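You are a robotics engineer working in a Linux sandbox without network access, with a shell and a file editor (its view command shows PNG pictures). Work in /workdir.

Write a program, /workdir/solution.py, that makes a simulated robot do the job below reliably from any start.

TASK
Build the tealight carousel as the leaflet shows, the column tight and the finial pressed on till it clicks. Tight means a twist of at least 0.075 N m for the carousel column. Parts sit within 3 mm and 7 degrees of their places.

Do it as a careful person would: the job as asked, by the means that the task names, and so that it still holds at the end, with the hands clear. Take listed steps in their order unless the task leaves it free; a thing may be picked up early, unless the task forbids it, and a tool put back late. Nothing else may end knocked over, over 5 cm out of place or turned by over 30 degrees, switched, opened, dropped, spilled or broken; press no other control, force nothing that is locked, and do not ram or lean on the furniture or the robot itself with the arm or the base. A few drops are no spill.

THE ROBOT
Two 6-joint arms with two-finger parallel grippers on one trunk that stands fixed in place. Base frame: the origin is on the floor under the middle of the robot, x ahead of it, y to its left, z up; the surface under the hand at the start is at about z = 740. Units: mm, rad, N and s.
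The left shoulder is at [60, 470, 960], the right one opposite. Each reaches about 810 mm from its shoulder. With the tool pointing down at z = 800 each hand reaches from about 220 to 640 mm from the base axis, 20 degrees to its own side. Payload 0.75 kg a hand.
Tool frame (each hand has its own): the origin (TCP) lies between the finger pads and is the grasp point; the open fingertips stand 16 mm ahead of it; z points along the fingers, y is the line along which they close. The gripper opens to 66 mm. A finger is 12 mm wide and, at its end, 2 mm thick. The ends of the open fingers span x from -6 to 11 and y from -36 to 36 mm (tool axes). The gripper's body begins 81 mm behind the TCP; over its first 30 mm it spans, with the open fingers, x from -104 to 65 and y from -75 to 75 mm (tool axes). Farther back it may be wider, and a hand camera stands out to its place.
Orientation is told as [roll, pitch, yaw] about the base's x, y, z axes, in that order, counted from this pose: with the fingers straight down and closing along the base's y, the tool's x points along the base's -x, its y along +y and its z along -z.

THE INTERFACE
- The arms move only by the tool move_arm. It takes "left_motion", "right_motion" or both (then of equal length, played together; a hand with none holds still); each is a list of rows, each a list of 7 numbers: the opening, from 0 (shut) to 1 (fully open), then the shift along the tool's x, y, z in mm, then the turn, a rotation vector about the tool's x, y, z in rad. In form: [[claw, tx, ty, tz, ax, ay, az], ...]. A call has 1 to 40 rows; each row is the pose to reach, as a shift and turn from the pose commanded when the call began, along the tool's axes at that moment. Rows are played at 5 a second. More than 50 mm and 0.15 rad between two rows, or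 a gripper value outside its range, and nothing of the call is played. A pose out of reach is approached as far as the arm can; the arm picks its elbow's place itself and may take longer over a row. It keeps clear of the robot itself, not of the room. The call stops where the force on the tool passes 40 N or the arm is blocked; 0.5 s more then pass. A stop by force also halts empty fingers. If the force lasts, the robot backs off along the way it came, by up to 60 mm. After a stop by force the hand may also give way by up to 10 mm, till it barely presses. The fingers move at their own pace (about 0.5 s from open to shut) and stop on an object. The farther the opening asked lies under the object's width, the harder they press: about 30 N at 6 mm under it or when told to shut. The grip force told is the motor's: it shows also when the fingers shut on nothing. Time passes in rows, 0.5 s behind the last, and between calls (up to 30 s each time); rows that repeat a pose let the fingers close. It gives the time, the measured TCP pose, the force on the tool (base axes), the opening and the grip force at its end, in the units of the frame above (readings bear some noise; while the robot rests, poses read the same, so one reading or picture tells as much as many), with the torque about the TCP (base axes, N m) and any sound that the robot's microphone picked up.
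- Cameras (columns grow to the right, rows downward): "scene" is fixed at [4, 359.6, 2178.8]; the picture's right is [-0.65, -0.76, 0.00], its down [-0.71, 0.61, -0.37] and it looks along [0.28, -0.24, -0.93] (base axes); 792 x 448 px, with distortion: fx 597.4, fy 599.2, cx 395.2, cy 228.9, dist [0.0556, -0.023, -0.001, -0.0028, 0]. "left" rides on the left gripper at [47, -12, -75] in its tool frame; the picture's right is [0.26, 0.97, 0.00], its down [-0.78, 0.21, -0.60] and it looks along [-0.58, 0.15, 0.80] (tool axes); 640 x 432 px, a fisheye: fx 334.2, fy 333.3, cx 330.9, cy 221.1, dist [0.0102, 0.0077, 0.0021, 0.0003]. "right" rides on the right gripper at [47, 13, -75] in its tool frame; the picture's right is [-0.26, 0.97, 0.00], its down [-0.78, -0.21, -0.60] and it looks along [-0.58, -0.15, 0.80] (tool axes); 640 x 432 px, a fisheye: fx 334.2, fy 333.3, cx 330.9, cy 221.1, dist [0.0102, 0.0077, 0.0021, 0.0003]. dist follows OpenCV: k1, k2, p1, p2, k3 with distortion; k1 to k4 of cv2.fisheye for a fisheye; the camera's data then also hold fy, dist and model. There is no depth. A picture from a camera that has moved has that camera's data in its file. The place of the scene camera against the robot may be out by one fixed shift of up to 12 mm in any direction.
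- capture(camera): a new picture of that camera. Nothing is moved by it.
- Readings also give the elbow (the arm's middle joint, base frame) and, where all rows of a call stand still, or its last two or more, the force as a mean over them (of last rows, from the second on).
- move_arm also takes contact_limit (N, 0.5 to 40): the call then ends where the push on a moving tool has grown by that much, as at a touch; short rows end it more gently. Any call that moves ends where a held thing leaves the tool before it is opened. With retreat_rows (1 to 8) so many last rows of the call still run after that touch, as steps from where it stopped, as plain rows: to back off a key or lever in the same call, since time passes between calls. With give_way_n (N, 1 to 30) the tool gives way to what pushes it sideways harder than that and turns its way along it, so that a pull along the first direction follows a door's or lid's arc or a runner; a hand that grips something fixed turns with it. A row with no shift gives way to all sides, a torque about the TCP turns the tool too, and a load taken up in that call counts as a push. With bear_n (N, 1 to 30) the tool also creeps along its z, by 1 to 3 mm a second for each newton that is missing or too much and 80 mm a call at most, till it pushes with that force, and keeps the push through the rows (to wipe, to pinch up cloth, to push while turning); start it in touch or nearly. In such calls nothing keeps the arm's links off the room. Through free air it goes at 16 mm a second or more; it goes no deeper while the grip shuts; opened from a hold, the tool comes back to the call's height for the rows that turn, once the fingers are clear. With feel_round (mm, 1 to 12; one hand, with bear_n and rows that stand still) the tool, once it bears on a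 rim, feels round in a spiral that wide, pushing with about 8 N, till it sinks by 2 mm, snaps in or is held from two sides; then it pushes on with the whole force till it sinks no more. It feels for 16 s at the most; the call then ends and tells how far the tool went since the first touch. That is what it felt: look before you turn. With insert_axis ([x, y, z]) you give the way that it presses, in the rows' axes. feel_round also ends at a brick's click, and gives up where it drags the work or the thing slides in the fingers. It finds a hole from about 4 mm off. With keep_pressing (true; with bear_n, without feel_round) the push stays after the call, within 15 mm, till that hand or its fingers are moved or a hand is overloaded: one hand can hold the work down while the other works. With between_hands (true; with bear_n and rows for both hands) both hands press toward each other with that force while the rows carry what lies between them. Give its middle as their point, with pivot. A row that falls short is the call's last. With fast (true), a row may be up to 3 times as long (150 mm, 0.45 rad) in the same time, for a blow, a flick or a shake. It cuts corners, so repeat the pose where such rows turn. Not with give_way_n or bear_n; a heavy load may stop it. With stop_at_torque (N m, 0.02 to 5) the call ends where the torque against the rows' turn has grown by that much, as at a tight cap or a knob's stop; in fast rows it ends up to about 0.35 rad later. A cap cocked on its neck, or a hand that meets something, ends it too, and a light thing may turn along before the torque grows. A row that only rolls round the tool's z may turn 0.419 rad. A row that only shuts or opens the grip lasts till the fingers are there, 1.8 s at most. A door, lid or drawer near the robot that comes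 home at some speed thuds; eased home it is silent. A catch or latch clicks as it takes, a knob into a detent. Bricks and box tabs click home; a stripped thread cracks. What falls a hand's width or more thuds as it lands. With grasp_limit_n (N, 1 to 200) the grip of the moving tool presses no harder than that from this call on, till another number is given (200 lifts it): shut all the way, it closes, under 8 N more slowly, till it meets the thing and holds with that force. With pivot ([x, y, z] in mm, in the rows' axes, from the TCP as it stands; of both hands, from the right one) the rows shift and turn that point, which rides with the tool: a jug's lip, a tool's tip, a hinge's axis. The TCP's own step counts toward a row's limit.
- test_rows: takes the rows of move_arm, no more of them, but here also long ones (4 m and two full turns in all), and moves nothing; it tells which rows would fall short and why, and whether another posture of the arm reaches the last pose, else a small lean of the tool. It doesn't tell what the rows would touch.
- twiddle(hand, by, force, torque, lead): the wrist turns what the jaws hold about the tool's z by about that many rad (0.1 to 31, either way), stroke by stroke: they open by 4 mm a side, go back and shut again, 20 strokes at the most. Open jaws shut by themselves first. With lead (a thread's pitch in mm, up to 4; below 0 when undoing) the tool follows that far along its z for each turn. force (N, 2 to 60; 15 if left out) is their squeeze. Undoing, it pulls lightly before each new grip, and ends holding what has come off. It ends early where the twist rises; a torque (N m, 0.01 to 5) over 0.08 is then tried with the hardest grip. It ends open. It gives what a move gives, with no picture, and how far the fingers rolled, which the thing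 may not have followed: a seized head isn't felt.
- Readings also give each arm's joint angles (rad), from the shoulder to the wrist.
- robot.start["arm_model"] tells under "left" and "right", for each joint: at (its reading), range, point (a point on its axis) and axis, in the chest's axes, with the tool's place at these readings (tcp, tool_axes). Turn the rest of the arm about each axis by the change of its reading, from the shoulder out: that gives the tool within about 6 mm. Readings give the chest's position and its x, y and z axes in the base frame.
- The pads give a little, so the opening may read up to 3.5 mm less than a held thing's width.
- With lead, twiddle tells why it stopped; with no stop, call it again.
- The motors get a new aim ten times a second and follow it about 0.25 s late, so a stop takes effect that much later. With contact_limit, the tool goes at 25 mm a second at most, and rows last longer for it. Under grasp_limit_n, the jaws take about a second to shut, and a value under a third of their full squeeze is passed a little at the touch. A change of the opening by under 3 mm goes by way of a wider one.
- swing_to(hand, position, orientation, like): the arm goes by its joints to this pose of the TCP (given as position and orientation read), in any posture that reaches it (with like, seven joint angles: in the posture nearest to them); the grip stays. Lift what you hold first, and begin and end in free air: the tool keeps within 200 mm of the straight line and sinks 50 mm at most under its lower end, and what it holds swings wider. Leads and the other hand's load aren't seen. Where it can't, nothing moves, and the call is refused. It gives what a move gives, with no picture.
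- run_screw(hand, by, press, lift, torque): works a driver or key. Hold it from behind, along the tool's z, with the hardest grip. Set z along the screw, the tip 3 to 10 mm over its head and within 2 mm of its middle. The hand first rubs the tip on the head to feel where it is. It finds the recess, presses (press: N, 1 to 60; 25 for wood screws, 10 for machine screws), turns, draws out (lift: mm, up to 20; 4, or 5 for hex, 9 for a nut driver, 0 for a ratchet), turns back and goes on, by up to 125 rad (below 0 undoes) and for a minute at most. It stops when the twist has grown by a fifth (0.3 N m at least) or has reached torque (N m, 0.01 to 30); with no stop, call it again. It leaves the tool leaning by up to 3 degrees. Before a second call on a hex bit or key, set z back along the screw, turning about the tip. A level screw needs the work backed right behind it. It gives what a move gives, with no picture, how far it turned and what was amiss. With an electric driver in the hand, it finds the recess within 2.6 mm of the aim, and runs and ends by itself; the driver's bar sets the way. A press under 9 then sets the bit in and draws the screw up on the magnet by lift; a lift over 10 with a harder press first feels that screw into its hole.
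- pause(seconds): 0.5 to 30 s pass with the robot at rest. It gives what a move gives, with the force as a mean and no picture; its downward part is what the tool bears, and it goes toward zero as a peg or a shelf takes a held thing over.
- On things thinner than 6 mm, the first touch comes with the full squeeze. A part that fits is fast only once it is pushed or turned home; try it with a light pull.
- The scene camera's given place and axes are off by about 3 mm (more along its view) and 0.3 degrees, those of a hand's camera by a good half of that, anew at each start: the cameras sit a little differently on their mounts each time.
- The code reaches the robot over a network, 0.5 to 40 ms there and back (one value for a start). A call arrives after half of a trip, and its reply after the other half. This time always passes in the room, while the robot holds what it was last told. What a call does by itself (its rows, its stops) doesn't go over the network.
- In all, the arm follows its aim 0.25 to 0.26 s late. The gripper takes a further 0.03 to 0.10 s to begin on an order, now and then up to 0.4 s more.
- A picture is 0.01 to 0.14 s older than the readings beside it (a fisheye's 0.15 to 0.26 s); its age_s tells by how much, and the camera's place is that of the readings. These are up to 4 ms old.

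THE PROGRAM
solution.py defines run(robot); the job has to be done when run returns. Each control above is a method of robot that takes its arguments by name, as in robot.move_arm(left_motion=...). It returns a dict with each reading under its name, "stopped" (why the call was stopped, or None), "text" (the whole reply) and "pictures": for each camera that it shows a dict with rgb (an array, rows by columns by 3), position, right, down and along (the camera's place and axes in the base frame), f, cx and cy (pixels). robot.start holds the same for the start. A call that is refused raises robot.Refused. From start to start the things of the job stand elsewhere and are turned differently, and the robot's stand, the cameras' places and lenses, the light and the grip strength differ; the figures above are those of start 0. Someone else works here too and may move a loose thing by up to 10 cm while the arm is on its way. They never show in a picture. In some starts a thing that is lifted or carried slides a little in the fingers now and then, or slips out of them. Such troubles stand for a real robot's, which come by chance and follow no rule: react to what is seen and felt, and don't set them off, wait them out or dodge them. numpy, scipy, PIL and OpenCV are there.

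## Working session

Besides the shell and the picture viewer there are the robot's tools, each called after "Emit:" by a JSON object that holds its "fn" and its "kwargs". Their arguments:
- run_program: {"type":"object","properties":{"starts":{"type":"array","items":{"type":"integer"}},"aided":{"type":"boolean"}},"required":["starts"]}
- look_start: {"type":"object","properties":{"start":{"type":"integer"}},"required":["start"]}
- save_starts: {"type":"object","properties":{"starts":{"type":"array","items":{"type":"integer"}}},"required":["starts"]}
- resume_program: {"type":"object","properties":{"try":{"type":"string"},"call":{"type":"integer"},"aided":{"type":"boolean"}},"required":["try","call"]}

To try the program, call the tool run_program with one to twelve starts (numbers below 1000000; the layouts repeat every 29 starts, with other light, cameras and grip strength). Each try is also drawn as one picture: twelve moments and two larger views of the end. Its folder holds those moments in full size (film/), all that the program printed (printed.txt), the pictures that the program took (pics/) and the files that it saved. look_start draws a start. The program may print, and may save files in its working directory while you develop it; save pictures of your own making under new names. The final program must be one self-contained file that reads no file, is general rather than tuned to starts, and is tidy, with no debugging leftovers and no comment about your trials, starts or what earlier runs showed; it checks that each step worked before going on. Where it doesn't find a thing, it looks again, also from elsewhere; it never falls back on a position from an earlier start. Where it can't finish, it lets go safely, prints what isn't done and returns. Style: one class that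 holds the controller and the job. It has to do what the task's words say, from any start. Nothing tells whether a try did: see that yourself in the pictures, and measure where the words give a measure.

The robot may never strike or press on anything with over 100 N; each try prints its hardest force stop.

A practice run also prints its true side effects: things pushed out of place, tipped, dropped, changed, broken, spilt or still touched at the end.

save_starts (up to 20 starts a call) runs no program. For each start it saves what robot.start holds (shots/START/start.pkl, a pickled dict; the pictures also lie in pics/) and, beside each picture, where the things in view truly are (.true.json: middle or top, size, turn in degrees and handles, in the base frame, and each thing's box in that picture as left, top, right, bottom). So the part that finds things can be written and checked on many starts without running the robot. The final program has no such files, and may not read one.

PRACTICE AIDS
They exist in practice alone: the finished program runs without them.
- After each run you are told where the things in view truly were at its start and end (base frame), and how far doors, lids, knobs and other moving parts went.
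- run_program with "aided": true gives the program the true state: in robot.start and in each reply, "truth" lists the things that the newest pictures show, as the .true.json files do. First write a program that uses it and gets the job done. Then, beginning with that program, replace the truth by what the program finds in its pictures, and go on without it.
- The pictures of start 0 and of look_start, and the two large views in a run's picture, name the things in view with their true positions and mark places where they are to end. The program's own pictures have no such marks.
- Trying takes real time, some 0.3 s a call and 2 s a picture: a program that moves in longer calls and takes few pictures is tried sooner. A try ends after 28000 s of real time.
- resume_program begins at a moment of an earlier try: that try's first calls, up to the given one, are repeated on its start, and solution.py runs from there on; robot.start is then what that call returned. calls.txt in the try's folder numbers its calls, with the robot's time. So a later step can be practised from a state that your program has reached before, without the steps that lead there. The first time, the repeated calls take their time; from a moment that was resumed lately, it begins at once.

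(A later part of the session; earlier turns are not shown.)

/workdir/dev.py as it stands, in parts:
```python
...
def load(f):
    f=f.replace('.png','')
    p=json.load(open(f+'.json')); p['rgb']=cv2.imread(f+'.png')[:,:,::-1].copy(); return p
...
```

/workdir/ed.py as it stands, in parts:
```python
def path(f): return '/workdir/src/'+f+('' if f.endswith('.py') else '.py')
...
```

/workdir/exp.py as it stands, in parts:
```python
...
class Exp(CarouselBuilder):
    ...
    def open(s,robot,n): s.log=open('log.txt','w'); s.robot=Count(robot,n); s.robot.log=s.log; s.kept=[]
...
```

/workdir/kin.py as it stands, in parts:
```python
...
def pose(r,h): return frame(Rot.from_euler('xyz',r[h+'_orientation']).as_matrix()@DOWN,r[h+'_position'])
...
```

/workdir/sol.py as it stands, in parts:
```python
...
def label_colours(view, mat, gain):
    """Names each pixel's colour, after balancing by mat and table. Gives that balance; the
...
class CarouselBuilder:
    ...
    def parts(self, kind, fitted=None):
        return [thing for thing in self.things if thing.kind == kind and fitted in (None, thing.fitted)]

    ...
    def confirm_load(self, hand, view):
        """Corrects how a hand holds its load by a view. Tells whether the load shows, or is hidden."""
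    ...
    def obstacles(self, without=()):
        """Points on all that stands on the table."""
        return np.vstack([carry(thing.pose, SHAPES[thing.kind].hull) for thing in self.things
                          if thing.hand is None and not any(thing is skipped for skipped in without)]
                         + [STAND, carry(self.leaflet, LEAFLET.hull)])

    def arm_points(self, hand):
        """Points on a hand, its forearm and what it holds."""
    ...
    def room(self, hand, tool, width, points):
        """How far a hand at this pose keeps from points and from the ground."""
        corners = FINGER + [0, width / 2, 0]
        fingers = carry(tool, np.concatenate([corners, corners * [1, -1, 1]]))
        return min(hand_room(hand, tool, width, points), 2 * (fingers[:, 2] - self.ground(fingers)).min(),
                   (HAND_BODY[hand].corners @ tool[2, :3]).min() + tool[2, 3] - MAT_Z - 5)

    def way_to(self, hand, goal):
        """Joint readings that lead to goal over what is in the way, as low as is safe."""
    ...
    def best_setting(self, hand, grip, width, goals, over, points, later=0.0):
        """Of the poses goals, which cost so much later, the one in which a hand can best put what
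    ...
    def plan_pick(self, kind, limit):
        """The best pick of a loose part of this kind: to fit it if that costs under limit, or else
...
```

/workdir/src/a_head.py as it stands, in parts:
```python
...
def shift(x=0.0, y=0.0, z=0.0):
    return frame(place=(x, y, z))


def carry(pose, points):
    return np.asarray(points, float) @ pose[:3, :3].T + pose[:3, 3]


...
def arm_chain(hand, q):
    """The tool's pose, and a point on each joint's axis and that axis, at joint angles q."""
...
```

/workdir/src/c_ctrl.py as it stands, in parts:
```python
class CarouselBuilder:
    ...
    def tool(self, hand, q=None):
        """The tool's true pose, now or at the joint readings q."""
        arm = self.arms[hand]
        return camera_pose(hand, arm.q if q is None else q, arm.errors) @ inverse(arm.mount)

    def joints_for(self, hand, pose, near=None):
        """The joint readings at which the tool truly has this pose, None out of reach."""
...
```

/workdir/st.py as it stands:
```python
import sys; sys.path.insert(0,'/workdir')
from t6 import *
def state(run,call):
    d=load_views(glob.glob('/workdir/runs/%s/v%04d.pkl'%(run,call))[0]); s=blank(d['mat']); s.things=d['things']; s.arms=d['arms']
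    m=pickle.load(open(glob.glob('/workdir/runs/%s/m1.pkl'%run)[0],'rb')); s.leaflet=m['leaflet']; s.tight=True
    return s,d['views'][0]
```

View /workdir/v/a.png

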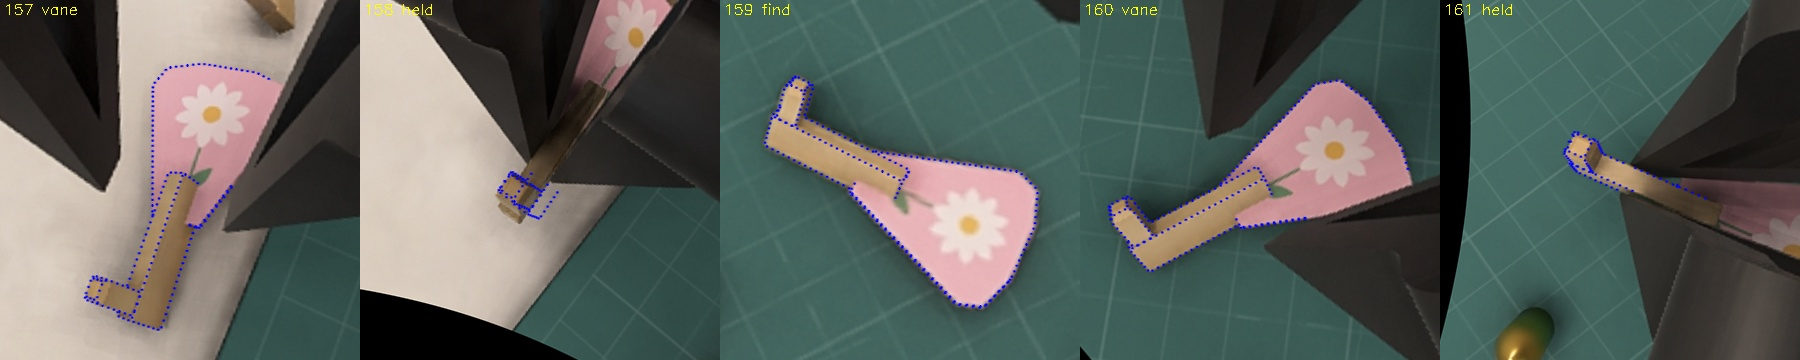

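```bash
cd /workdir && for f in runs/02[0-9]_*/log.txt runs/03[2-3]_*/log.txt; do awk -v f=$(basename $(dirname $f)) '/PICK vane/{p=($0~/w1[2-4]/); if(p){print f, $0; g=0}} p&&/  grip/&&!g{print "      ",$0; g=1} p&&/find vane/{print "      ",$0; p=0}' $f; done | cut -c1-150; python - <<'E'
import pickle,numpy as np,sys
sys.path.insert(0,'/workdir')
from sol import *
import glob
for k in range(29):
    try: mat,things,L=pickle.load(open('v/stock%d.pkl'%k,'rb'))
    except: continue
    print(k,[int(np.degrees(np.arctan2(t.pose[2,1],t.pose[2,2]))) for t in things if t.kind=='vane'],end='; ')
E
```

```text
029_start0 594/783s PICK vane left lean -180 w13 cost 18.5 open 27 [499. 432. 744.] roll -87 relay
       606/806s   grip  [ 0.1  0.1 -0.5  0.  -0.   0.5] t0.83 a0.90 s0.82 n87 w11.8 1 [o80]
       616/829s  find vane 2 0.83 [524. 311. 761.] [-32.  12. 179.] [o81]
029_start0 651/873s PICK vane right lean -156 w13 cost 20.3 open 27 [ 453. -122.  752.] roll -87 relay
       664/900s   grip  [-0.3 -0.   0.4  0.1 -0.5  0.1] t0.79 a0.77 s0.86 n110 w12.0 1 [o95]
       674/922s  find vane 2 0.79 [ 443. -278.  761.] [-32.  11.  -7.] [o96]
029_start0 705/962s PICK vane right lean -156 w14 cost 32.3 open 28 [ 635. -308.  749.] roll -111 relay
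       716/984s   grip  [ 0.7  0.3 -0.3  0.2 -0.5  0.6] t0.73 a0.68 s0.84 n160 w13.3 1 [o110]
       727/1007s  find vane 2 0.78 [ 448. -187.  752.] [-88. -13. -29.] [o111]
029_start0 727/1007s PICK vane right lean -180 w13 cost 17.7 open 27 [ 448. -187.  752.] roll -88 relay
       737/1028s   grip  [-0.8  0.1  0.   0.2 -0.1  0.3] t0.81 a0.85 s0.82 n145 w12.1 1 [o113]
       747/1050s  find vane 2 0.75 [ 444. -288.  761.] [-32.  11.   1.] [o114]
032_start2 88/204s PICK vane left lean -36 w13 cost 20.6 open 27 [384. -94. 753.] roll -86 relay
       100/226s   grip  [-0.3 -0.1 -0.1  0.1 -0.5 -0.1] t0.73 a0.79 s0.71 n120 w11.8 1 [o4]
       110/251s  find vane 2 0.87 [649. 289. 761.] [-31.  12. 176.] [o5]
032_start4 618/870s PICK vane right lean -180 w12 cost 16.3 open 26 [ 625. -402.  753.] roll -32 relay
       632/899s   grip  [ -2.8   1.1  -0.7 -19.3  -2.3   1. ] t0.65 a0.80 s0.59 n61 w6.4 4 [o138]
       643/923s  find vane 2 0.90 [ 500. -330.  761.] [-33.  11.  59.] [o139]
032_start5 638/910s PICK vane right lean -180 w13 cost 18.4 open 22 [ 424. -215.  753.] roll -87 relay
       650/935s   grip  [-0.6  0.1 -0.6 -0.  -0.  -0.1] t0.76 a0.74 s0.83 n148 w12.0 1 [o142]
       660/958s  find vane 2 0.91 [ 573. -323.  761.] [ -32.   12. -151.] [o143]
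032_start5 690/998s PICK vane left lean -180 w14 cost 23.5 open 28 [352. 345. 752.] roll -88 relay
       703/1025s   grip  [ 0.1  0.1 -0.7  0.2  0.   0. ] t0.79 a0.86 s0.79 n111 w13.2 1 [o157]
       713/1045s  find vane 2 0.88 [515. 172. 761.] [-32.  12. -58.] [o158]
033_start30 532/782s PICK vane left lean 0 w13 cost 17.0 open 27 [431. 185. 752.] roll -87 relay
       544/812s   grip  [ 0.5 -0.  -0.2 -0.1 -0.5 -0.1] t0.75 a0.77 s0.78 n106 w11.7 1 [o106]
       554/834s  find vane 2 0.86 [523. 301. 761.] [ -30.   12. -180.] [o107]
033_start30 680/1006s PICK vane left lean -180 w13 cost 20.2 open 27 [533. 229. 753.] roll -87 relay
       693/1041s   grip  [-0.4  0.  -1.1  0.7  0.4  0.1] t0.82 a0.91 s0.81 n99 w11.8 1 [o157]
       703/1062s  find vane 2 0.89 [450. 321. 761.] [-31.  12. -31.] [o158]
033_start30 735/1103s PICK vane right lean -168 w13 cost 20.9 open 27 [ 396. -211.  753.] roll -87 relay
       748/1139s   grip  [ 0.2  0.1  0.3 -0.1 -0.6  0.2] t0.79 a0.74 s0.88 n141 w11.9 1 [o169]
       758/1163s  find vane 2 0.86 [ 522. -280.  761.] [ -33.   12. -150.] [o170]
033_start31 55/126s PICK vane left lean -36 w13 cost 28.5 open 27 [372. -93. 753.] roll -87 relay
       68/148s   grip  [-0.8  0.1 -0.6 -0.4 -0.5 -0.2] t0.77 a0.88 s0.73 n96 w12.0 1 [o4]
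       78/174s  find vane 2 0.86 [638. 284. 761.] [-30.  12. 171.] [o5]
033_start31 557/815s PICK vane left lean -24 w13 cost 25.0 open 27 [439. 142. 753.] roll -87 relay
       568/848s   grip  [ 0.1 -0.2 -0.4  0.5 -0.1 -0. ] t0.67 a0.63 s0.77 n116 w12.3 3 [o112]
       578/871s  find vane 2 0.86 [595. 116. 761.] [-30.  12. 150.] [o113]
033_start33 643/920s PICK vane right lean 0 w14 cost 17.9 open 28 [ 640. -415.  753.] roll -32 relay
       656/955s   grip  [-6.4 -1.4  9.7 16.9  4.6 -4.7] t0.60 a0.61 s0.65 n77 w5.8 4 [o144]
       666/973s  find vane 2 0.90 [ 570. -293.  761.] [ -32.   12. -156.] [o145]
033_start33 697/1014s PICK vane left lean -168 w14 cost 45.5 open 28 [424. 414. 752.] roll 138 relay
       711/1053s   grip NO [0. 0. 0. 0. 0. 0.] t0.37 a0.53 s0.28 n66 w6.0 4 [o158]
       721/1074s  find vane 2 0.86 [574. 232. 760.] [ 138.    0. -144.] [o159]
033_start33 721/1074s PICK vane left lean -156 w14 cost 51.4 open 28 [574. 232. 760.] roll 138 relay
       733/1105s   grip  [  0.9  -2.    0.8 -36.8  -8.2 -11.3] t0.76 a0.81 s0.77 n89 w8.6 4 [o161]
033_start34 723/1103s PICK vane right lean -168 w13 cost 20.1 open 22 [ 426. -226.  753.] roll -87 relay
       734/1139s   grip  [ 0.1 -0.  -0.4 -0.1  0.1 -0.2] t0.83 a0.84 s0.86 n141 w11.7 1 [o171]
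       744/1162s  find vane 2 0.84 [ 576. -329.  762.] [ -32.   12. -150.] [o172]
033_start34 806/1234s PICK vane left lean -12 w14 cost 22.5 open 28 [354. 334. 752.] roll -88 relay
       821/1282s   grip  [ 0.3  0.1 -0.8 -0.1 -1.   0.2] t0.74 a0.76 s0.77 n122 w13.6 1 [o188]
       832/1310s  find vane 2 0.89 [609. 108. 761.] [-30.  12. 150.] [o189]
033_start34 861/1353s PICK vane left lean -168 w14 cost 54.1 open 19 [469. 226. 753.] roll -87 relay
       873/1390s   grip  [-0.5  0.1  0.5 -0.3 -0.6  0.2] t0.83 a0.89 s0.83 n104 w13.6 1 [o203]
       883/1421s  find vane 2 0.83 [554. -30. 753.] [-86. -13.  60.] [o204]
033_start34 883/1421s PICK vane left lean -168 w14 cost 35.1 open 19 [554. -30. 753.] roll -86 relay
       897/1466s   grip  [ 0.8 -0.1  0.8  0.3 -0.1 -0.1] t0.84 a0.90 s0.84 n104 w13.4 1 [o206]
0 [-20, 0, -86, -32, -110, -87]; 1 [-34, 0, -87, -86, -86, -31]; 2 [-32, -1, 0, -29, -86, -85]; 3 [-3, -53, -40, -31, -32, -27]; 4 [-31, 5, 0, -32, 138, 137]; 5 [-1, -1, -87, -87, -87, -10]; 6 [-1, -87, -31, -21, -31, -39]; 7 [0, 0, -33, -32, -86, 114]; 8 [-85, -85, -38, -34, -28, -18]; 9 [-85, -86, -86, -86, -26, -32]; 10 [-42, -1, -87, -87, -86, -33]; 11 [-46, -29, -36, 3, -28, -32]; 12 [-1, -86, -1, -87, -31, -32]; 13 [-30, -33, -50, -43, -33, -86]; 14 [-40, -30, 0, -29, -87, -105]; 15 [-45, -29, 0, -33, -86, -33]; 17 [-39, -2, -28, -44, -32, -69]; 19 [-31, -30, -2, 0, -31, -34]; 20 [-19, -38, -86, -32, -35, -34]; 21 [-1, -87, -5, -1, -86, 137]; 22 [-1, -1, -29, -39, -86, -40]; 23 [-86, -92, -86, -29, -39, 0]; 24 [-2, -86, -28, -86, -85, 4]; 25 [-15, -89, -86, -85, -29, -33]; 26 [-86, -87, -40, -87, -87, -31]; 27 [-38, -86, -28, -27, -87, -38]; 28 [-27, -1, -1, -86, -38, -85]; 
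```

```bash
cd /workdir && cat > /tmp/a.py <<'E'
import sys; sys.path.insert(0,'/workdir')
from st import *
np.set_printoptions(precision=2,suppress=True,linewidth=170)
for c0,c1 in ((863,873),(886,897)):
    s0,v=state('033_start34',c0)
    print([(t.kind,t.pose[:3,3].round()) for t in s0.things if not t.fitted], s0.parts('base')[0].pose[:3,3],s0.mat)
    p=s0.plan_pick('vane',24); print(p.hand,p.cost,p.use.cost,np.degrees(p.grasp.lean),p.grasp.width,p.grasp.pose[:3,1],(p.thing.pose@p.held_at)[:3,2])
    s,v=state('033_start34',c1)
    a=s.arms['left']
    c,goal=s.best_setting('left',a.grip,a.width,p.use.goals,10,s.obstacles(),p.use.later); T=goal@inverse(a.grip)
    print(c,goal[:3,3],Rotation.from_matrix(goal[:3,:3]).as_euler('xyz',True),T[:3,2],s.room('left',T,14,s.obstacles()),a.q,s.joints_for('left',shift(z=25)@T))
    q1=s.joints_for('left',shift(z=25)@T)
    pts=s.obstacles()
    for lift in (0,.2,.45):
      print(lift,[ (int(s.room('left',s.tool('left',q),14,pts)),int(cKDTree(pts).query(np.linspace(*arm_chain('left',q)[1][[2,4]],12))[0].min()-45)) for q in np.linspace(a.q,q1,10)-lift*SHOULDER_STEP])
E
python /tmp/a.py
```

```text
[('vane rack', array([414., 201., 748.])), ('vane rack', array([ 414., -309.,  748.])), ('tulip rack', array([ 619., -344.,  748.])), ('finial', array([616., 212., 748.])), ('vane', array([469., 226., 753.]))] [404.22  -3.68 748.  ] [503.81 -53.59]
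left 54.11842651081107 44.61273262878123 -168.0 14.435125168440816 [0.   0.5  0.87] [-0.01 -0.44 -0.9 ]
35.548498406029076 [556.44 -29.15 759.68] [-87. -13.  60.] [ 0.38 -0.23 -0.9 ] 8.767234650732632 [-0.3   0.6   1.71 -0.71  0.76  0.21] [-0.8   1.11  0.65  0.12  0.88 -1.86]
0 [(28, 176), (36, 171), (46, 164), (42, 138), (23, 114), (18, 92), (5, 74), (22, 61), (7, 52), (11, 48)]
0.2 [(94, 253), (94, 234), (94, 216), (94, 199), (94, 185), (94, 173), (66, 164), (46, 159), (94, 156), (94, 154)]
0.45 [(94, 325), (94, 315), (94, 306), (94, 299), (94, 293), (94, 289), (94, 287), (94, 286), (94, 281), (94, 269)]
[('vane rack', array([414., 201., 748.])), ('vane rack', array([ 414., -309.,  748.])), ('tulip rack', array([ 619., -344.,  748.])), ('finial', array([616., 212., 748.])), ('vane', array([554., -30., 753.]))] [404.22  -3.68 748.  ] [503.81 -53.59]
left 35.061893014523456 17.588069683382965 -168.0 14.435125168440816 [0.   0.5  0.87] [ 0.37 -0.22 -0.9 ]
9.90694180855072 [560.18 212.31 761.42] [-32.   11.3 120. ] [-0.21 -0.55 -0.81] 15.157273648573891 [-0.81  1.1   0.69  0.16  0.84 -1.9 ] [-0.22  0.89  1.18 -0.67  1.2  -2.11]
0 [(15, 44), (13, 47), (9, 59), (22, 79), (19, 104), (21, 133), (24, 153), (32, 158), (36, 170), (40, 188)]
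0.2 [(62, 150), (94, 151), (94, 156), (94, 166), (94, 181), (94, 200), (94, 221), (94, 243), (94, 268), (94, 277)]
0.45 [(94, 270), (94, 276), (94, 282), (94, 287), (94, 293), (94, 298), (94, 303), (94, 308), (94, 312), (94, 316)]
```

```bash
cd /workdir && cat >> st.py <<'E'
_state=state
def state(run,call):
    s,v=_state(run,call); label_colours(v,s.mat,s.arms[v.hand].gain); return s,v
np.set_printoptions(precision=2,suppress=True,linewidth=170)
E
cat > /tmp/a.py <<'E'
import sys; sys.path.insert(0,'/workdir')
from st import *
s0,v=state('033_start34',886)
p=s0.plan_pick('vane',24)
s,v=state('033_start34',897)
a=s.arms['left']; print(s.confirm_load('left',v), a.load is s.things[-1], [t.hand for t in s.things if t.hand])
c,goal=s.best_setting('left',a.grip,a.width,p.use.goals,10,s.obstacles(),p.use.later); T=goal@inverse(a.grip)
print(c,goal[:3,3],Rotation.from_matrix(goal[:3,:3]).as_euler('xyz',True),T[:3,2],s.room('left',T,14,s.obstacles()),a.q,s.joints_for('left',shift(z=25)@T))
q1=s.joints_for('left',shift(z=25)@T)
try: print(s.way_to('left',q1))
except Trouble as t: print(t)
print(s.arms['right'].q, s.tool('right')[:3,3])
pts=np.vstack([s.obstacles(),s.arm_points('right')]); load=carry(a.grip, SHAPES['vane'].hull[::6])
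for lift in (0,.06,.12,.2,.3,.45):
    q=a.q-lift*SHOULDER_STEP; T=s.tool('left',q); print(lift,T[:3,3],s.room('left',T,14,pts),cKDTree(pts).query(carry(T,load))[0].min())
E
python /tmp/a.py
```

```text
True True ['left']
9.896997391810524 [560.18 212.31 761.42] [-32.   11.3 120. ] [-0.22 -0.55 -0.8 ] 15.809416043249712 [-0.81  1.1   0.69  0.16  0.84 -1.9 ] [-0.22  0.89  1.18 -0.68  1.2  -2.1 ]
the way is blocked
[ 0.07 -0.39  2.17  0.06  1.37  0.15] [ 292.22 -450.15  998.31]
0 [554.81  -7.54 798.32] 15.503655488233903 53.20876392739993
0.06 [560.52 -13.75 839.08] 6.452753205523777 80.6141161080392
0.12 [564.55 -18.18 880.26] 20.187964733485444 88.25304676960491
0.2 [567.27 -21.3  935.59] 62.711875241371445 87.34987848645123
0.3 [ 566.4   -20.67 1004.93] 94.0 125.56394993768293
0.45 [ 556.23  -10.34 1107.88] 94.0 211.493682729004
```

```bash
cd /workdir && awk -F/ '$1>=204 && $1<=225' runs/033_start33/log.txt | cut -c1-170; awk -F/ '$1>=243 && $1<=280' runs/033_start31/log.txt | cut -c1-170; awk '$1>=206 && $1<=216' runs/033_start33/play.txt;  awk '$1>=245 && $1<=256' runs/033_start31/play.txt
```

```text
204/342s   see base  [ 0.   0.1 -0.   0.   0.  -0.1] t0.89 a0.86 s0.97 n130 [o38]
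204/342s   SEAT tealight [ 0.4 -0.4 -2.7  2.3  2.3 -0.5] t0.74 a0.74 s0.82 n76 [o39]
204/342s MARK m5 add column
204/342s PICK column left lean -36 w14 cost 2.6 open 28 [620. 145. 748.] roll 0 
206/346s   see column  [-0.2  0.2 -0.   0.  -0.  -0.7] t0.87 a0.86 s0.92 n199 [o40]
211/351s    settle 4 0.1 0.7 turn [-0.4  0.1  0.2] trim [ 0.  -1.4]
215/356s    settle 4 -1.7 2.8 turn [-0.4 -0.2  0.3] trim [ 2.6 -2.6]
216/358s TROUBLE Trouble('the fingers do not get round the column')
216/358s PICK column left lean -36 w14 cost 2.6 open 28 [620. 145. 748.] roll 0 
218/360s   see column  [-0.   0.  -0.  -0.  -0.   0.5] t0.88 a0.88 s0.91 n199 [o41]
221/363s    settle 2 0.9 1.3 turn [-0.   0.5  0.6] trim [ 2.7 -0.2]
224/368s    settle 3 1.2 0.1 turn [-0.3  0.6  0.3] trim [2.8 1.4]
224/368s   at [-0.9  0.1  0.9  0.3 -0.6 -0.3]
243/391s   see base  [ 0.  -0.1 -0.  -0.   0.  -0.3] t0.90 a0.90 s0.96 n109 [o46]
243/391s   SEAT column [-0.1 -0.1  3.2  0.  -0.  -1.7] t0.81 a0.89 s0.77 n199 [o47]
243/391s MARK m6 tighten 
243/391s PICK column left lean 0 w25 cost 0.0 open 44 [392.  10. 770.] roll -0 
245/397s   see base  [-1.3  0.2  0.   0.   0.   0.9] t0.89 a0.87 s0.97 n117 [o48]
250/402s    settle 4 0.9 0.5 turn [ 0.  -0.1  0.4] trim [-0.2 -1.1]
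254/407s    settle 4 3.8 0.9 turn [-0.1 -0.1  0.2] trim [-0.7  2. ]
255/409s TROUBLE Trouble('the fingers do not get round the column')
255/409s PICK column left lean 0 w25 cost 0.0 open 44 [390.  10. 770.] roll -0 
257/410s   see base  [ 0.1 -0.1  0.  -0.   0.  -0. ] t0.89 a0.88 s0.97 n115 [o49]
260/414s    settle 2 0.4 1.1 turn [-0.5 -0.4  0.4] trim [-0.3 -0.5]
264/418s    settle 4 -2.8 1.5 turn [-1.1 -0.7  0.7] trim [-1.5  1.1]
265/421s TROUBLE Trouble('the fingers do not get round the column')
265/421s PICK column left lean 0 w25 cost 0.0 open 44 [390.  10. 770.] roll -0 
267/422s   see base  [ 0.1 -0.1  0.  -0.   0.   0. ] t0.89 a0.87 s0.96 n115 [o50]
271/426s    settle 3 0.3 0.7 turn [-0.1 -0.   0.4] trim [-1.1  2.3]
275/431s    settle 4 0.4 1.7 turn [-0.5 -0.4  0.3] trim [-0.9  1.6]
275/431s   at [-0.9  1.2  0.4  0.5  0.4 -0.3]
207 l 1 4 -0.5866 0.7303 1.2931 0.3936 0.6137 -0.7785 -0.0010 -0.0236 -0.0111 0.0065 -0.0056 -0.0019 595.5 149.6 848.8 0.4 -0.8 0.7 28.0
208 l 1 2 -0.5864 0.7429 1.2784 0.3908 0.6117 -0.7612 0.0047 -0.0122 -0.0126 0.0061 -0.0082 -0.0144 598.0 147.6 846.5 -8.6 4.5 0.5 28.0
209 l 1 2 -0.5859 0.7439 1.2804 0.3978 0.6114 -0.7722 -0.0003 -0.0115 -0.0163 0.0035 -0.0020 -0.0072 598.1 148.7 845.4 -8.2 5.5 0.8 28.0
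210 l 1 2 -0.5861 0.7444 1.2784 0.4019 0.6088 -0.7750 0.0002 -0.0119 -0.0085 0.0020 -0.0052 -0.0065 599.0 148.2 846.3 -3.7 1.8 0.5 28.0
211 l 1 2 -0.5860 0.7452 1.2769 0.4040 0.6121 -0.7767 -0.0001 -0.0128 -0.0091 -0.0011 -0.0054 -0.0043 599.2 148.7 846.1 -3.0 2.2 0.5 28.0
212 l 1 8 -0.5757 0.8193 1.2073 0.3918 0.6034 -0.7584 0.0045 -0.0104 -0.0194 0.0028 -0.0035 -0.0074 611.7 145.9 825.8 -7.1 4.2 1.1 28.0
213 l 1 3 -0.5741 0.8372 1.1845 0.3971 0.6055 -0.7608 0.0054 -0.0104 -0.0152 0.0031 -0.0100 -0.0088 616.0 145.1 823.1 -9.1 5.8 2.2 28.0
214 l 1 2 -0.5724 0.8413 1.1840 0.3930 0.6030 -0.7570 0.0043 -0.0097 -0.0199 0.0047 0.0008 -0.0097 616.1 145.7 820.6 -7.2 5.0 1.0 28.0
215 l 1 2 -0.5725 0.8457 1.1817 0.3863 0.6051 -0.7515 0.0001 -0.0141 -0.0083 0.0118 -0.0094 -0.0148 615.4 145.4 818.2 -5.7 3.2 1.5 28.0
216 l 1 8 -0.5953 0.6783 1.3417 0.4077 0.6191 -0.7863 -0.0033 -0.0242 -0.0083 -0.0038 0.0004 0.0024 586.1 151.9 862.7 2.0 -1.5 -1.3 28.0
246 l 1 4 -0.9303 0.9563 0.7592 0.0286 1.4412 -1.9693 0.0005 -0.0254 -0.0158 -0.0017 0.0088 0.0003 390.6 10.1 841.8 4.8 -7.5 0.1 43.7
247 l 1 2 -0.9299 0.9607 0.7635 0.0274 1.4383 -1.9639 -0.0004 -0.0120 -0.0148 0.0006 0.0022 -0.0059 390.0 10.9 838.0 -7.1 9.8 0.8 43.7
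248 l 1 2 -0.9299 0.9614 0.7667 0.0271 1.4299 -1.9640 0.0001 -0.0128 -0.0136 -0.0002 0.0055 -0.0050 390.4 10.2 836.6 3.5 -3.4 1.5 43.7
249 l 1 2 -0.9296 0.9622 0.7649 0.0273 1.4407 -1.9638 -0.0003 -0.0426 -0.0087 -0.0004 -0.0056 -0.0052 389.5 11.8 836.7 0.9 -1.4 -2.6 43.7
250 l 1 2 -0.9299 0.9578 0.7626 0.0254 1.4390 -1.9616 0.0003 -0.0429 -0.0082 0.0007 -0.0039 -0.0069 389.9 10.3 839.9 2.4 -2.2 -2.7 43.7
251 l 1 6 -0.9300 0.9849 0.7662 0.0282 1.4096 -1.9649 0.0001 -0.0082 -0.0140 -0.0012 0.0078 -0.0045 391.3 9.5 823.2 1.4 -0.8 0.6 43.7
252 l 1 3 -0.9304 0.9998 0.7622 0.0276 1.4110 -1.9566 0.0004 -0.0156 -0.0064 -0.0007 -0.0005 -0.0127 390.2 10.3 815.7 -2.1 2.5 1.0 43.7
253 l 1 2 -0.9302 1.0002 0.7609 0.0303 1.4133 -1.9629 -0.0002 -0.0423 -0.0091 -0.0024 -0.0001 -0.0067 390.6 10.8 815.9 0.8 -0.7 -1.0 43.7
254 l 1 2 -0.9299 0.9840 0.7723 0.0264 1.4036 -1.9647 -0.0003 -0.0305 -0.0219 0.0005 0.0106 -0.0046 390.9 9.5 821.8 3.7 -5.5 -2.1 43.7
255 l 1 7 -0.9300 0.9415 0.7115 0.0276 1.5031 -1.9632 0.0002 -0.0189 -0.0294 -0.0009 0.0176 -0.0015 390.8 9.7 864.3 6.4 -8.7 -1.0 43.7
256 l 1 3 -0.9299 0.9396 0.7239 0.0267 1.4947 -1.9692 0.0001 -0.0231 -0.0173 0.0001 0.0063 0.0005 390.2 10.5 861.7 6.5 -7.0 0.2 43.7
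```

```bash
cd /workdir && awk -F/ '$1>=470 && $1<=505' runs/033_start31/log.txt | cut -c1-170; awk -F/ '$1>=250 && $1<=285' runs/033_start34/log.txt | cut -c1-170; awk -F/ '$1>=628 && $1<=700' runs/033_start34/log.txt | grep -v settle| cut -c1-200
```

```text
471/700s    settle 1 1.0 0.8 turn [0.5 0.7 0.4] trim [1.  0.6]
475/705s    settle 4 0.6 0.5 turn [0.4 0.5 0.5] trim [ 1.1 -0.7]
475/705s   at [ 0.3  0.5  0.5 -0.4 -0.5 -0.5]
478/708s   grip  [ 0.  -0.5  0.   0.8  0.2 -0.4] t0.73 a0.74 s0.79 n78 w13.7 1 [o84]
481/716s   grip  [ 0.1 -0.1  0.2  0.5  0.3 -0.2] t0.56 a0.67 s0.56 n43 w13.7 3 [o85]
481/716s   see base  [ 0.  -0.3 -0.  -0.  -0.  -1.2] t0.87 a0.98 s0.91 n45 [o86]
481/716s   see deck  [ 0.  0. -0. -0.  0.  0.] t0.83 a0.90 s0.83 n113 [o87]
484/720s    settle 2 -1.1 0.6 turn [0.2 0.  0.2] trim [1.3 0.2]
485/720s   grip NO [0. 0. 0. 0. 0. 0.] t0.42 a0.48 s0.50 n22 w13.7 3 [o88]
485/720s TROUBLE Trouble('the tulip has shifted in the fingers')
485/720s  lay down
494/737s  find tulip 2 0.80 [ 489. -306.  748.] [ 0. -0.  4.] [o89]
494/737s PICK tulip right lean -24 w15 cost 7.0 open 29 [ 489. -306.  748.] roll 0 
496/742s   see tulip  [ 0.  -0.3 -0.  -0.  -0.   0.4] t0.82 a0.85 s0.85 n107 [o90]
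498/745s    settle 1 0.9 0.2 turn [-0.  -0.5  0.4] trim [ 0.2 -0.2]
502/750s    settle 4 -0.1 0.7 turn [-0.  -0.2  0.5] trim [ 1.6 -0.4]
502/750s   at [-0.3 -0.5 -0.4  0.   0.2 -0.5]
505/752s   grip  [ 0.2 -0.2  0.2  0.3  0.1 -0.1] t0.78 a0.87 s0.78 n71 w13.5 1 [o91]
250/438s   see column  [-0.1  0.  -0.   0.  -0.   0.3] t0.86 a0.85 s0.90 n199 [o41]
255/444s    settle 4 -0.6 0.6 turn [-0.2  0.2  0.7] trim [ 1.4 -1.4]
258/448s    settle 3 0.9 0.8 turn [-0.   0.1  0.4] trim [-0.7 -0.8]
258/448s   at [ 0.4  0.3  1.   0.  -0.1 -0.4]
261/450s   grip  [-1.3  0.1  0.5 -0.  -0.7  0.1] t0.80 a0.76 s0.89 n137 w12.9 1 [o42]
263/454s   grip  [0.2 0.  0.  0.  0.1 0.1] t0.49 a0.81 s0.31 n136 w12.9 3 [o43]
263/454s   see base  [ 0.  -1.1 -0.   0.   0.   0.4] t0.85 a0.84 s0.94 n96 [o44]
265/457s    settle 1 1.1 1.0 turn [-0.1 -0.4  0.5] trim [-0.7 -1.3]
266/457s   grip NO [0. 0. 0. 0. 0. 0.] t0.38 a0.85 s0.18 n135 w12.9 3 [o45]
266/457s TROUBLE Trouble('the column has shifted in the fingers')
266/457s  lay down
277/484s  find column 2 0.90 [573.  86. 748.] [-0. -0. 13.] [o46]
277/484s PICK column left lean -24 w14 cost 2.1 open 28 [573.  86. 748.] roll -0 
279/487s   see column  [ 0.1  0.   0.   0.  -0.  -0.5] t0.89 a0.90 s0.91 n199 [o47]
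282/491s    settle 2 0.7 0.2 turn [-0.   0.4  0.4] trim [ 1.  -2.2]
628/959s   see vane  [-1.7  0.7 -1.  -9.1 -7.7 -2.5] t0.77 a0.84 s0.74 n158 [o124]
628/959s TROUBLE Trouble('the vane has moved')
628/959s PICK vane right lean 12 w7 cost 6.6 open 16 [ 404. -452.  753.] roll -22 
630/961s   see vane  [ 0.3 -0.6  0.6 -1.5 -1.5  0.9] t0.83 a0.94 s0.78 n134 [o125]
635/968s   at [-0.3  0.   0.4 -0.1  0.4 -0.6]
638/971s   grip  [-0.7  0.1 -0.2  0.   0.5  0.2] t0.49 a0.69 s0.40 n51 w6.1 4 [o126]
641/979s   grip  [ 0.1  0.  -0.1 -0.1  0.3 -0. ] t0.44 a0.43 s0.52 n51 w6.0 4 [o127]
641/979s   see base  [ 0.1 -0.3  0.   0.   0.   1.2] t0.89 a0.88 s0.97 n104 [o128]
641/979s   see hub  [-0.  0. -0. -0. -0.  0.] t0.96 a0.99 s0.97 n164 [o129]
644/982s   grip  [-0.1 -0.1 -0.3 -0.   0.4 -0.1] t0.54 a0.66 s0.52 n51 w6.0 4 [o130]
644/982s   see base  [-0.2  0.1  0.   0.  -0.   1. ] t0.89 a0.90 s0.97 n97 [o131]
644/982s   see hub  [-0.  -0.  -0.  -0.  -0.   0.2] t0.95 a0.99 s0.97 n158 [o132]
652/992s   pressed left 0.1 17.5(1.3;-1) 14.5(0.6;-1) 12.9(0.8;-0) 10.9(1.1;0) 2.6(0.7;0) 0.2(0.3;-0) 0.2(0.6;2) 0.1(0.3;4)
656/996s   see base  [ 0.1 -0.   0.   0.   0.  -0.5] t0.91 a0.91 s0.98 n113 [o133]
656/996s   see deck  [-0. -0.  0. -0. -0. -0.] t0.57 a0.92 s0.42 n39 [o134]
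656/996s   see hub  [-0.   0.   0.   0.  -0.   0.1] t0.95 a0.99 s0.97 n146 [o135]
656/996s   SEAT vane [-0.4 -0.  -0.6  0.1 -5.9 -0.2] t0.72 a0.83 s0.66 n143 [o136]
658/999s   see base  [-0.2 -0.1  0.  -0.  -0.   1.1] t0.87 a0.81 s0.97 n156 [o137]
658/999s   see deck  [ 0.1 -0.  -0.   0.  -0.  -0.1] t0.68 a0.83 s0.60 n92 [o138]
658/999s   see hub  [ 0.1  0.   0.   0.  -0.   0. ] t0.88 a0.84 s0.96 n225 [o139]
662/1013s   see base  [ 0.2  0.1  0.   0.   0.  -2.8] t0.89 a0.88 s0.96 n132 [o140]
662/1013s   see deck  [-0.   0.1  0.  -0.   0.   0.1] t0.65 a0.87 s0.52 n84 [o141]
662/1013s   see hub  [ 0.1 -0.   0.   0.  -0.   0.1] t0.87 a0.83 s0.95 n176 [o142]
662/1013s TROUBLE Trouble('the vane is not fully in')
662/1013s PICK vane right lean -24 w7 cost 7.7 open 21 [384.  -5. 879.] roll 0 
665/1023s   see vane  [-0.1  0.3  0.5 -0.5 -0.  -0.3] t0.79 a0.87 s0.75 n148 [o143]
672/1032s   at [-0.2  0.6 -1.2  0.1 -0.4 -0. ]
675/1035s   grip  [-0.2 -0.   0.1  0.  -0.2  0.1] t0.77 a0.78 s0.83 n80 w5.9 1 [o144]
677/1039s   grip  [ 0.2 -0.  -0.   0.1  0.1 -0. ] t0.77 a0.88 s0.75 n81 w5.8 1 [o145]
677/1039s   see base  [-0.5  0.3 -0.  -0.  -0.   0. ] t0.73 a0.91 s0.72 n35 [o146]
677/1039s   see hub  [ 0.   0.1 -0.  -0.  -0.  -0.1] t0.84 a0.85 s0.91 n93 [o147]
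677/1039s   turned hub 6
680/1043s   grip  [ 0.   0.1 -0.  -0.1 -0.  -0. ] t0.81 a0.94 s0.76 n80 w5.8 1 [o148]
680/1043s   see base  [ 0.1  0.  -0.  -0.  -0.   0.1] t0.83 a1.00 s0.86 n32 [o149]
680/1043s   see hub  [-0.   0.1 -0.  -0.  -0.   0.1] t0.73 a0.67 s0.87 n85 [o150]
689/1053s   pressed left -0.2 17.3(0.2;-1) 14.3(0.4;-1) 11.3(0.6;-2) 7.5(0.3;-3) 0.6(0.6;-2) 0.1(0.5;-1) 0.1(0.6;1) -0.1(0.1;4) -0.2(0.3;6)
693/1056s   see base  [0.4 0.1 0.  0.  0.  0.2] t0.91 a0.97 s0.93 n91 [o151]
693/1056s   see deck  [-0.  -0.   0.  -0.  -0.  -0.1] t0.77 a0.90 s0.73 n75 [o152]
693/1056s   see hub  [-0.   0.1  0.   0.  -0.  -0.2] t0.80 a0.70 s0.95 n195 [o153]
693/1056s   SEAT vane [-0.1  0.1 -1.3 -2.7 -3.2  0.2] t0.57 a0.50 s0.68 n144 [o154]
693/1056s MARK m14 add vane
693/1056s PICK vane right lean 12 w7 cost 8.3 open 21 [ 414. -309.  766.] roll -2 
695/1062s   see vane  [ 0.2  0.1 -0.1  1.   0.2 -0.1] t0.83 a0.89 s0.82 n128 [o155]
700/1070s   at [-0.3 -0.7 -0.9 -0.3  1.  -0.4]
```

```bash
cd /workdir && python - <<'E'
import cv2,numpy as np
L=[('33_start34',42),('33_start34',43),('33_start34',45),('33_start31',85),('33_start31',88),('33_start34',126),('33_start34',127),('33_start34',136),('33_start34',154),('33_start33',144)]
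ims=[cv2.imread('runs/0%s/o%03d.jpg'%l) for l in L]
cv2.imwrite('v/a.png',np.vstack([np.hstack(ims[:5]),np.hstack(ims[5:])]))
E
cat src/b3x_colour.py
```

```text
MAT_COLOUR = np.array([70, 112, 111], np.float32)


def log_colours(smooth, gain):
    """The logarithms of red and blue against green, and green. An overexposed channel
    counts as much as the brightest one."""
    balanced = smooth * gain
    brightest = np.maximum.reduce(cv2.split(balanced))[..., None]
    red, green, blue = cv2.split(np.log(np.where(smooth > 249, brightest, balanced) + 4))
    return red - green, blue - green, np.exp(green)


def label_colours(view, mat, gain):
    """Names each pixel's colour, after balancing by mat and table. Gives that balance; the
    given one serves where too little of the mat shows."""
    smooth = cv2.GaussianBlur(view.rgb.astype(np.float32), (0, 0), .6)
    teal = mat_pixels(view.rgb)[::3, ::3]
    few = smooth[::3, ::3]
    if teal.sum() > 600:
        gain = MAT_COLOUR / np.median(few[teal], axis=0)
        red, blue, green = log_colours(few, gain)
        table = (np.hypot(red, blue) < .07) & (green > 160) & (few[..., 1:].max(2) < 248)
        if table.sum() > 500:
            gain = gain * np.exp(-np.array([np.median(red[table]), 0, np.median(blue[table])], np.float32))
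    red, blue, green = log_colours(smooth, gain)
    pixels = np.mgrid[:smooth.shape[0]:4, :smooth.shape[1]:4].T[..., ::-1] + 1.5
    outside = (np.abs(on_level(view, pixels, MAT_Z)[..., :2] - mat) - MAT_HALF).max(-1).T
    over_mat = cv2.resize(outside, smooth.shape[1::-1]) < -1.5
    glare = np.where(smooth[..., 0] > 249, .5, 1)
    view.labels = np.select(
        [np.minimum.reduce(cv2.split(smooth)) > 247,
         green * np.exp(np.maximum(red, 0)) < 45, (red > .45) & (blue > -.3),
         (blue < -.55 * glare - .6 * red) & (green > 135), blue < -.5 - .8 * red, (red < -.27) & (blue > -.12),
         (red > .04) & (blue < -.12), green < 85, (red > .07 * glare) & (blue > .015), (red < -.1) & (blue < -.08),
         (red > -.03) & (blue < -.1), red < -.2, over_mat | (green < .85 * cv2.dilate(green, np.ones((41, 41))))],
        [GLARE, ANY, RED, YELLOW, BRASS, TEAL, WOOD, ANY, PINK, MINT, WOOD, TEAL, GREY], WHITE).astype(np.uint8)
    return gain


def match_table():
    """How well a colour of a part (row) agrees with the colour of a pixel (column)."""
    table = np.full((11, 11), -.6, np.float32)
    table[:, [TEAL, WHITE, GLARE]] = -1
    np.fill_diagonal(table, 1)
    for part, pixel, value in ((PINK, WOOD, 0), (WOOD, PINK, 0), (PINK, GREY, 0), (PINK, WHITE, -.3), (PINK, GLARE, .3),
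                               (WOOD, BRASS, .5), (WOOD, GLARE, -.3), (YELLOW, BRASS, .5), (YELLOW, WOOD, 0),
                               (BRASS, YELLOW, .6), (BRASS, WOOD, .4), (GREY, WHITE, .1), (GREY, GLARE, 0), (GREY, WOOD, 0),
                               (RED, PINK, .3), (RED, WOOD, 0)):
        table[part, pixel] = value
    table[ANY] = table[:, ANY] = 0
    return table


MATCH = match_table()


def labels_at(view, local):
    """The colours that a view has at points given in its camera's axes."""
    pixels = (through_lens(view, local) + .5).astype(np.int32)
    x, y = pixels[..., 0], pixels[..., 1]
    rows, columns = view.labels.shape
    return view.labels[y.clip(0, rows - 1), x.clip(0, columns - 1)] * ((x >= 0) & (x < columns) & (y >= 0) & (y < rows))


def colour_scores(views, shape, poses, count=160):
    """For each of many poses: the area of the shape that has the right colour in the views less
    what has a wrong one, and the area that could be judged, both in square mm."""
    coloured = np.flatnonzero(shape.colours)
    index = coloured[np.unique(np.linspace(0, len(coloured) - 1, count).astype(int))]
    points, normals = shape.skin[index].astype(np.float32), shape.normals[index].astype(np.float32)
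    score, judged = np.zeros(len(poses)), np.zeros(len(poses))
    for view in views:
        local = (inverse(view.pose) @ poses).astype(np.float32)
        turned = local[:, :3, :3].transpose(0, 2, 1)
        toward = -np.einsum('nij,nj->ni', turned, unit(local[:, :3, :3] @ shape.middle + local[:, :3, 3]))
        facing = np.maximum(toward @ normals.T, 0)
        labels = labels_at(view, points @ turned + local[:, None, :3, 3])
        score += (facing * MATCH[shape.colours[index], labels]).sum(1)
        judged += (facing * (labels > 0)).sum(1)
    area = shape.patch * len(coloured) / len(index)
    return score * area, judged * area


def judge(kind, pose, views, screens, spread, reaches=(6, 4, 3, 2, 2), hinge=None):
    """Fits a part's edges from a rough pose. Gives the part with the trust in it, 0 to 1."""
    shape = SHAPES[kind]
    pose, agreement, count = fit_edges(views, shape, pose, spread, reaches, screens, hinge)
    skin, normals, colours = (values[shape.colours > 0][::2] for values in (shape.skin, shape.normals, shape.colours))
    score = judged = 0.0
    for view in views:
        eye, points = carry(inverse(pose), view.pose[:3, 3]), carry(pose, skin)
        labels = labels_at(view, carry(inverse(view.pose), points))
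        area = 2 * shape.patch * np.maximum((unit(eye - skin) * normals).sum(1), 0) * (labels > 0)
        area *= in_sight(view, points, screens) & ~hidden_by(shape, eye, skin + .3 * normals)
        score, judged = score + area @ MATCH[colours, labels], judged + area.sum()
    share = max(score, 0) / (judged + 12 * shape.radius ** .5)
    return Record(kind=kind, pose=pose, hand=None, fitted=False, count=count, agreement=agreement, share=share,
                  trust=np.sqrt(agreement * share * count / (count + 8)))


def without(views, screens):
    """Copies of views in which the pixels of known shapes have no colour."""
    copies = [Record(**{**vars(view), 'labels': view.labels.copy()}) for view in views]
    for view in copies:
        for shape, pose in screens:
            points = carry(pose, shape.points)
            if ((points[::8] - view.pose[:3, 3]) @ view.pose[:3, 2]).min() > 15:
                pixels = project(view, points).round().astype(np.int32)
                for solid in range(len(shape.planes)):
                    outline = cv2.convexHull(pixels[shape.owner == solid])
                    cv2.fillConvexPoly(view.labels, outline, ANY)
                    cv2.polylines(view.labels, [outline], True, ANY, 2)
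    return copies


def about(pivot, rotations, places):
    """Poses with these rotations that put a part's point pivot at these places."""
    poses = np.tile(np.eye(4), (len(rotations), 1, 1))
    poses[:, :3, :3], poses[:, :3, 3] = rotations, places - rotations @ pivot
    return poses


def climb(merit, shape, pose, spread, rounds=6, axes=np.eye(3)):
    """Shakes a pose by spread (shift and turn along axes), ever less, and keeps to where its
    merit is highest. Gives the pose and that merit."""
    chance = np.random.default_rng(0)
    for _ in range(rounds):
        steps = (chance.normal(size=(100, 2, 3)) * np.reshape(spread, (2, 3)) @ axes.T).reshape(-1, 6)
        steps[0] = 0
        for _ in range(2):
            poses = about(shape.middle, Rotation.from_rotvec(steps[:, 3:]).as_matrix() @ pose[:3, :3],
                          carry(pose, shape.middle) + steps[:, :3])
            merits = merit(poses)
            best = np.argsort(-merits)
            steps = np.array([steps[best[0]], steps[best[:4]].mean(0), steps[best[:10]].mean(0)])
        pose, spread = poses[best[0]], np.multiply(spread, .7)
    return pose, merits[best[0]]


def orientations(rolls, pitches, yaws):
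    return Rotation.from_euler('xyz', [(a, b, c) for a in rolls for b in pitches for c in yaws], True).as_matrix()


# For each kind: the colour that marks it, a point amid that colour, the heights over the ground
# and the breadth at which it is looked for, and the ways in which it stands or lies.
ROUND = np.arange(0, 360, 15)
MARKS = {
    'base': (WOOD, (0, 0, 22), (22,), 45, orientations([0], [0], [0])),
    'tealight': (YELLOW, (0, 0, 15), (15,), 9, orientations([0], [0], [0])),
    'deck': (MINT, (0, 0, 12), (12,), 18, orientations([0], [0], range(0, 60, 10))),
    'hub': (WOOD, (0, 0, 18), (18,), 13, orientations([0], [0], range(0, 60, 10))),
    'tulip': (RED, (0, 0, 28), (28, 8), 4, orientations([0], [0], [0])),
    'column': (GREY, (0, 0, 25), (25, 12), 7, orientations([0], [0], [0])),
    'finial': (BRASS, (0, 0, 14), (14, 8), 4, orientations([0], [0], [0])),
    'vane': (PINK, (62, 0, 7), (5, 14, 24), 8, orientations(ROUND, (-24, -12, 0, 14, 30), range(0, 360, 12))),
}
FALLEN = np.vstack([orientations([180], [0], (0, 30)), orientations([0], [90], ROUND)])
# The turn after which a part looks the same again, and in how many steps that is tried.
SYMMETRY = {'base': (np.pi / 2, 10), 'deck': (2 * np.pi / 3, 6), 'hub': (np.pi / 3, 3), 'column': (np.pi / 4, 3)}
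# How far a fit may shift and turn a part: one that lies anyhow, and one that stands level.
FREE = np.array([3, 3, 3, .1, .1, .1])
LEVEL = np.array([3, 3, .01, 1e-4, 1e-4, .1])
ON_AXIS = np.array([.6, .6, .1, 1e-4, 1e-4, .1])
SEATED = np.array([.7, .7, 3, .06, .06, .1])
HELD = np.array([1.5, .3, 1.5, .015, .05, .015])
# The trust that a fit needs to count at all, and to need no second look.
TRUST, SURE = .42, .6
# The changes that take a vane to poses that look much like its own: turned over, rolled, shifted.
MISTAKES = np.array([shift(x=x, z=6.6) @ frame(rot_x(roll)) @ shift(z=-6.6)
                     for x, roll in ((0, np.pi), (0, 0), (0, .45), (0, -.45), (6, 0), (-6, 0))])
# The tool's orientations for a picture, and the point between the fingers that it is aimed by.
VIEWING = orientations([0], range(-15, 60, 15), ROUND) @ DOWN
SIGHT = np.array([6.0, 0.0, 16.0])
# The places, from the mat's middle, that the left camera surveys; the right one mirrors them.
SURVEY = ((100, 300), (90, 90), (-20, 180), (40, 450), (-110, 400), (-130, 200), (-90, 30))
```

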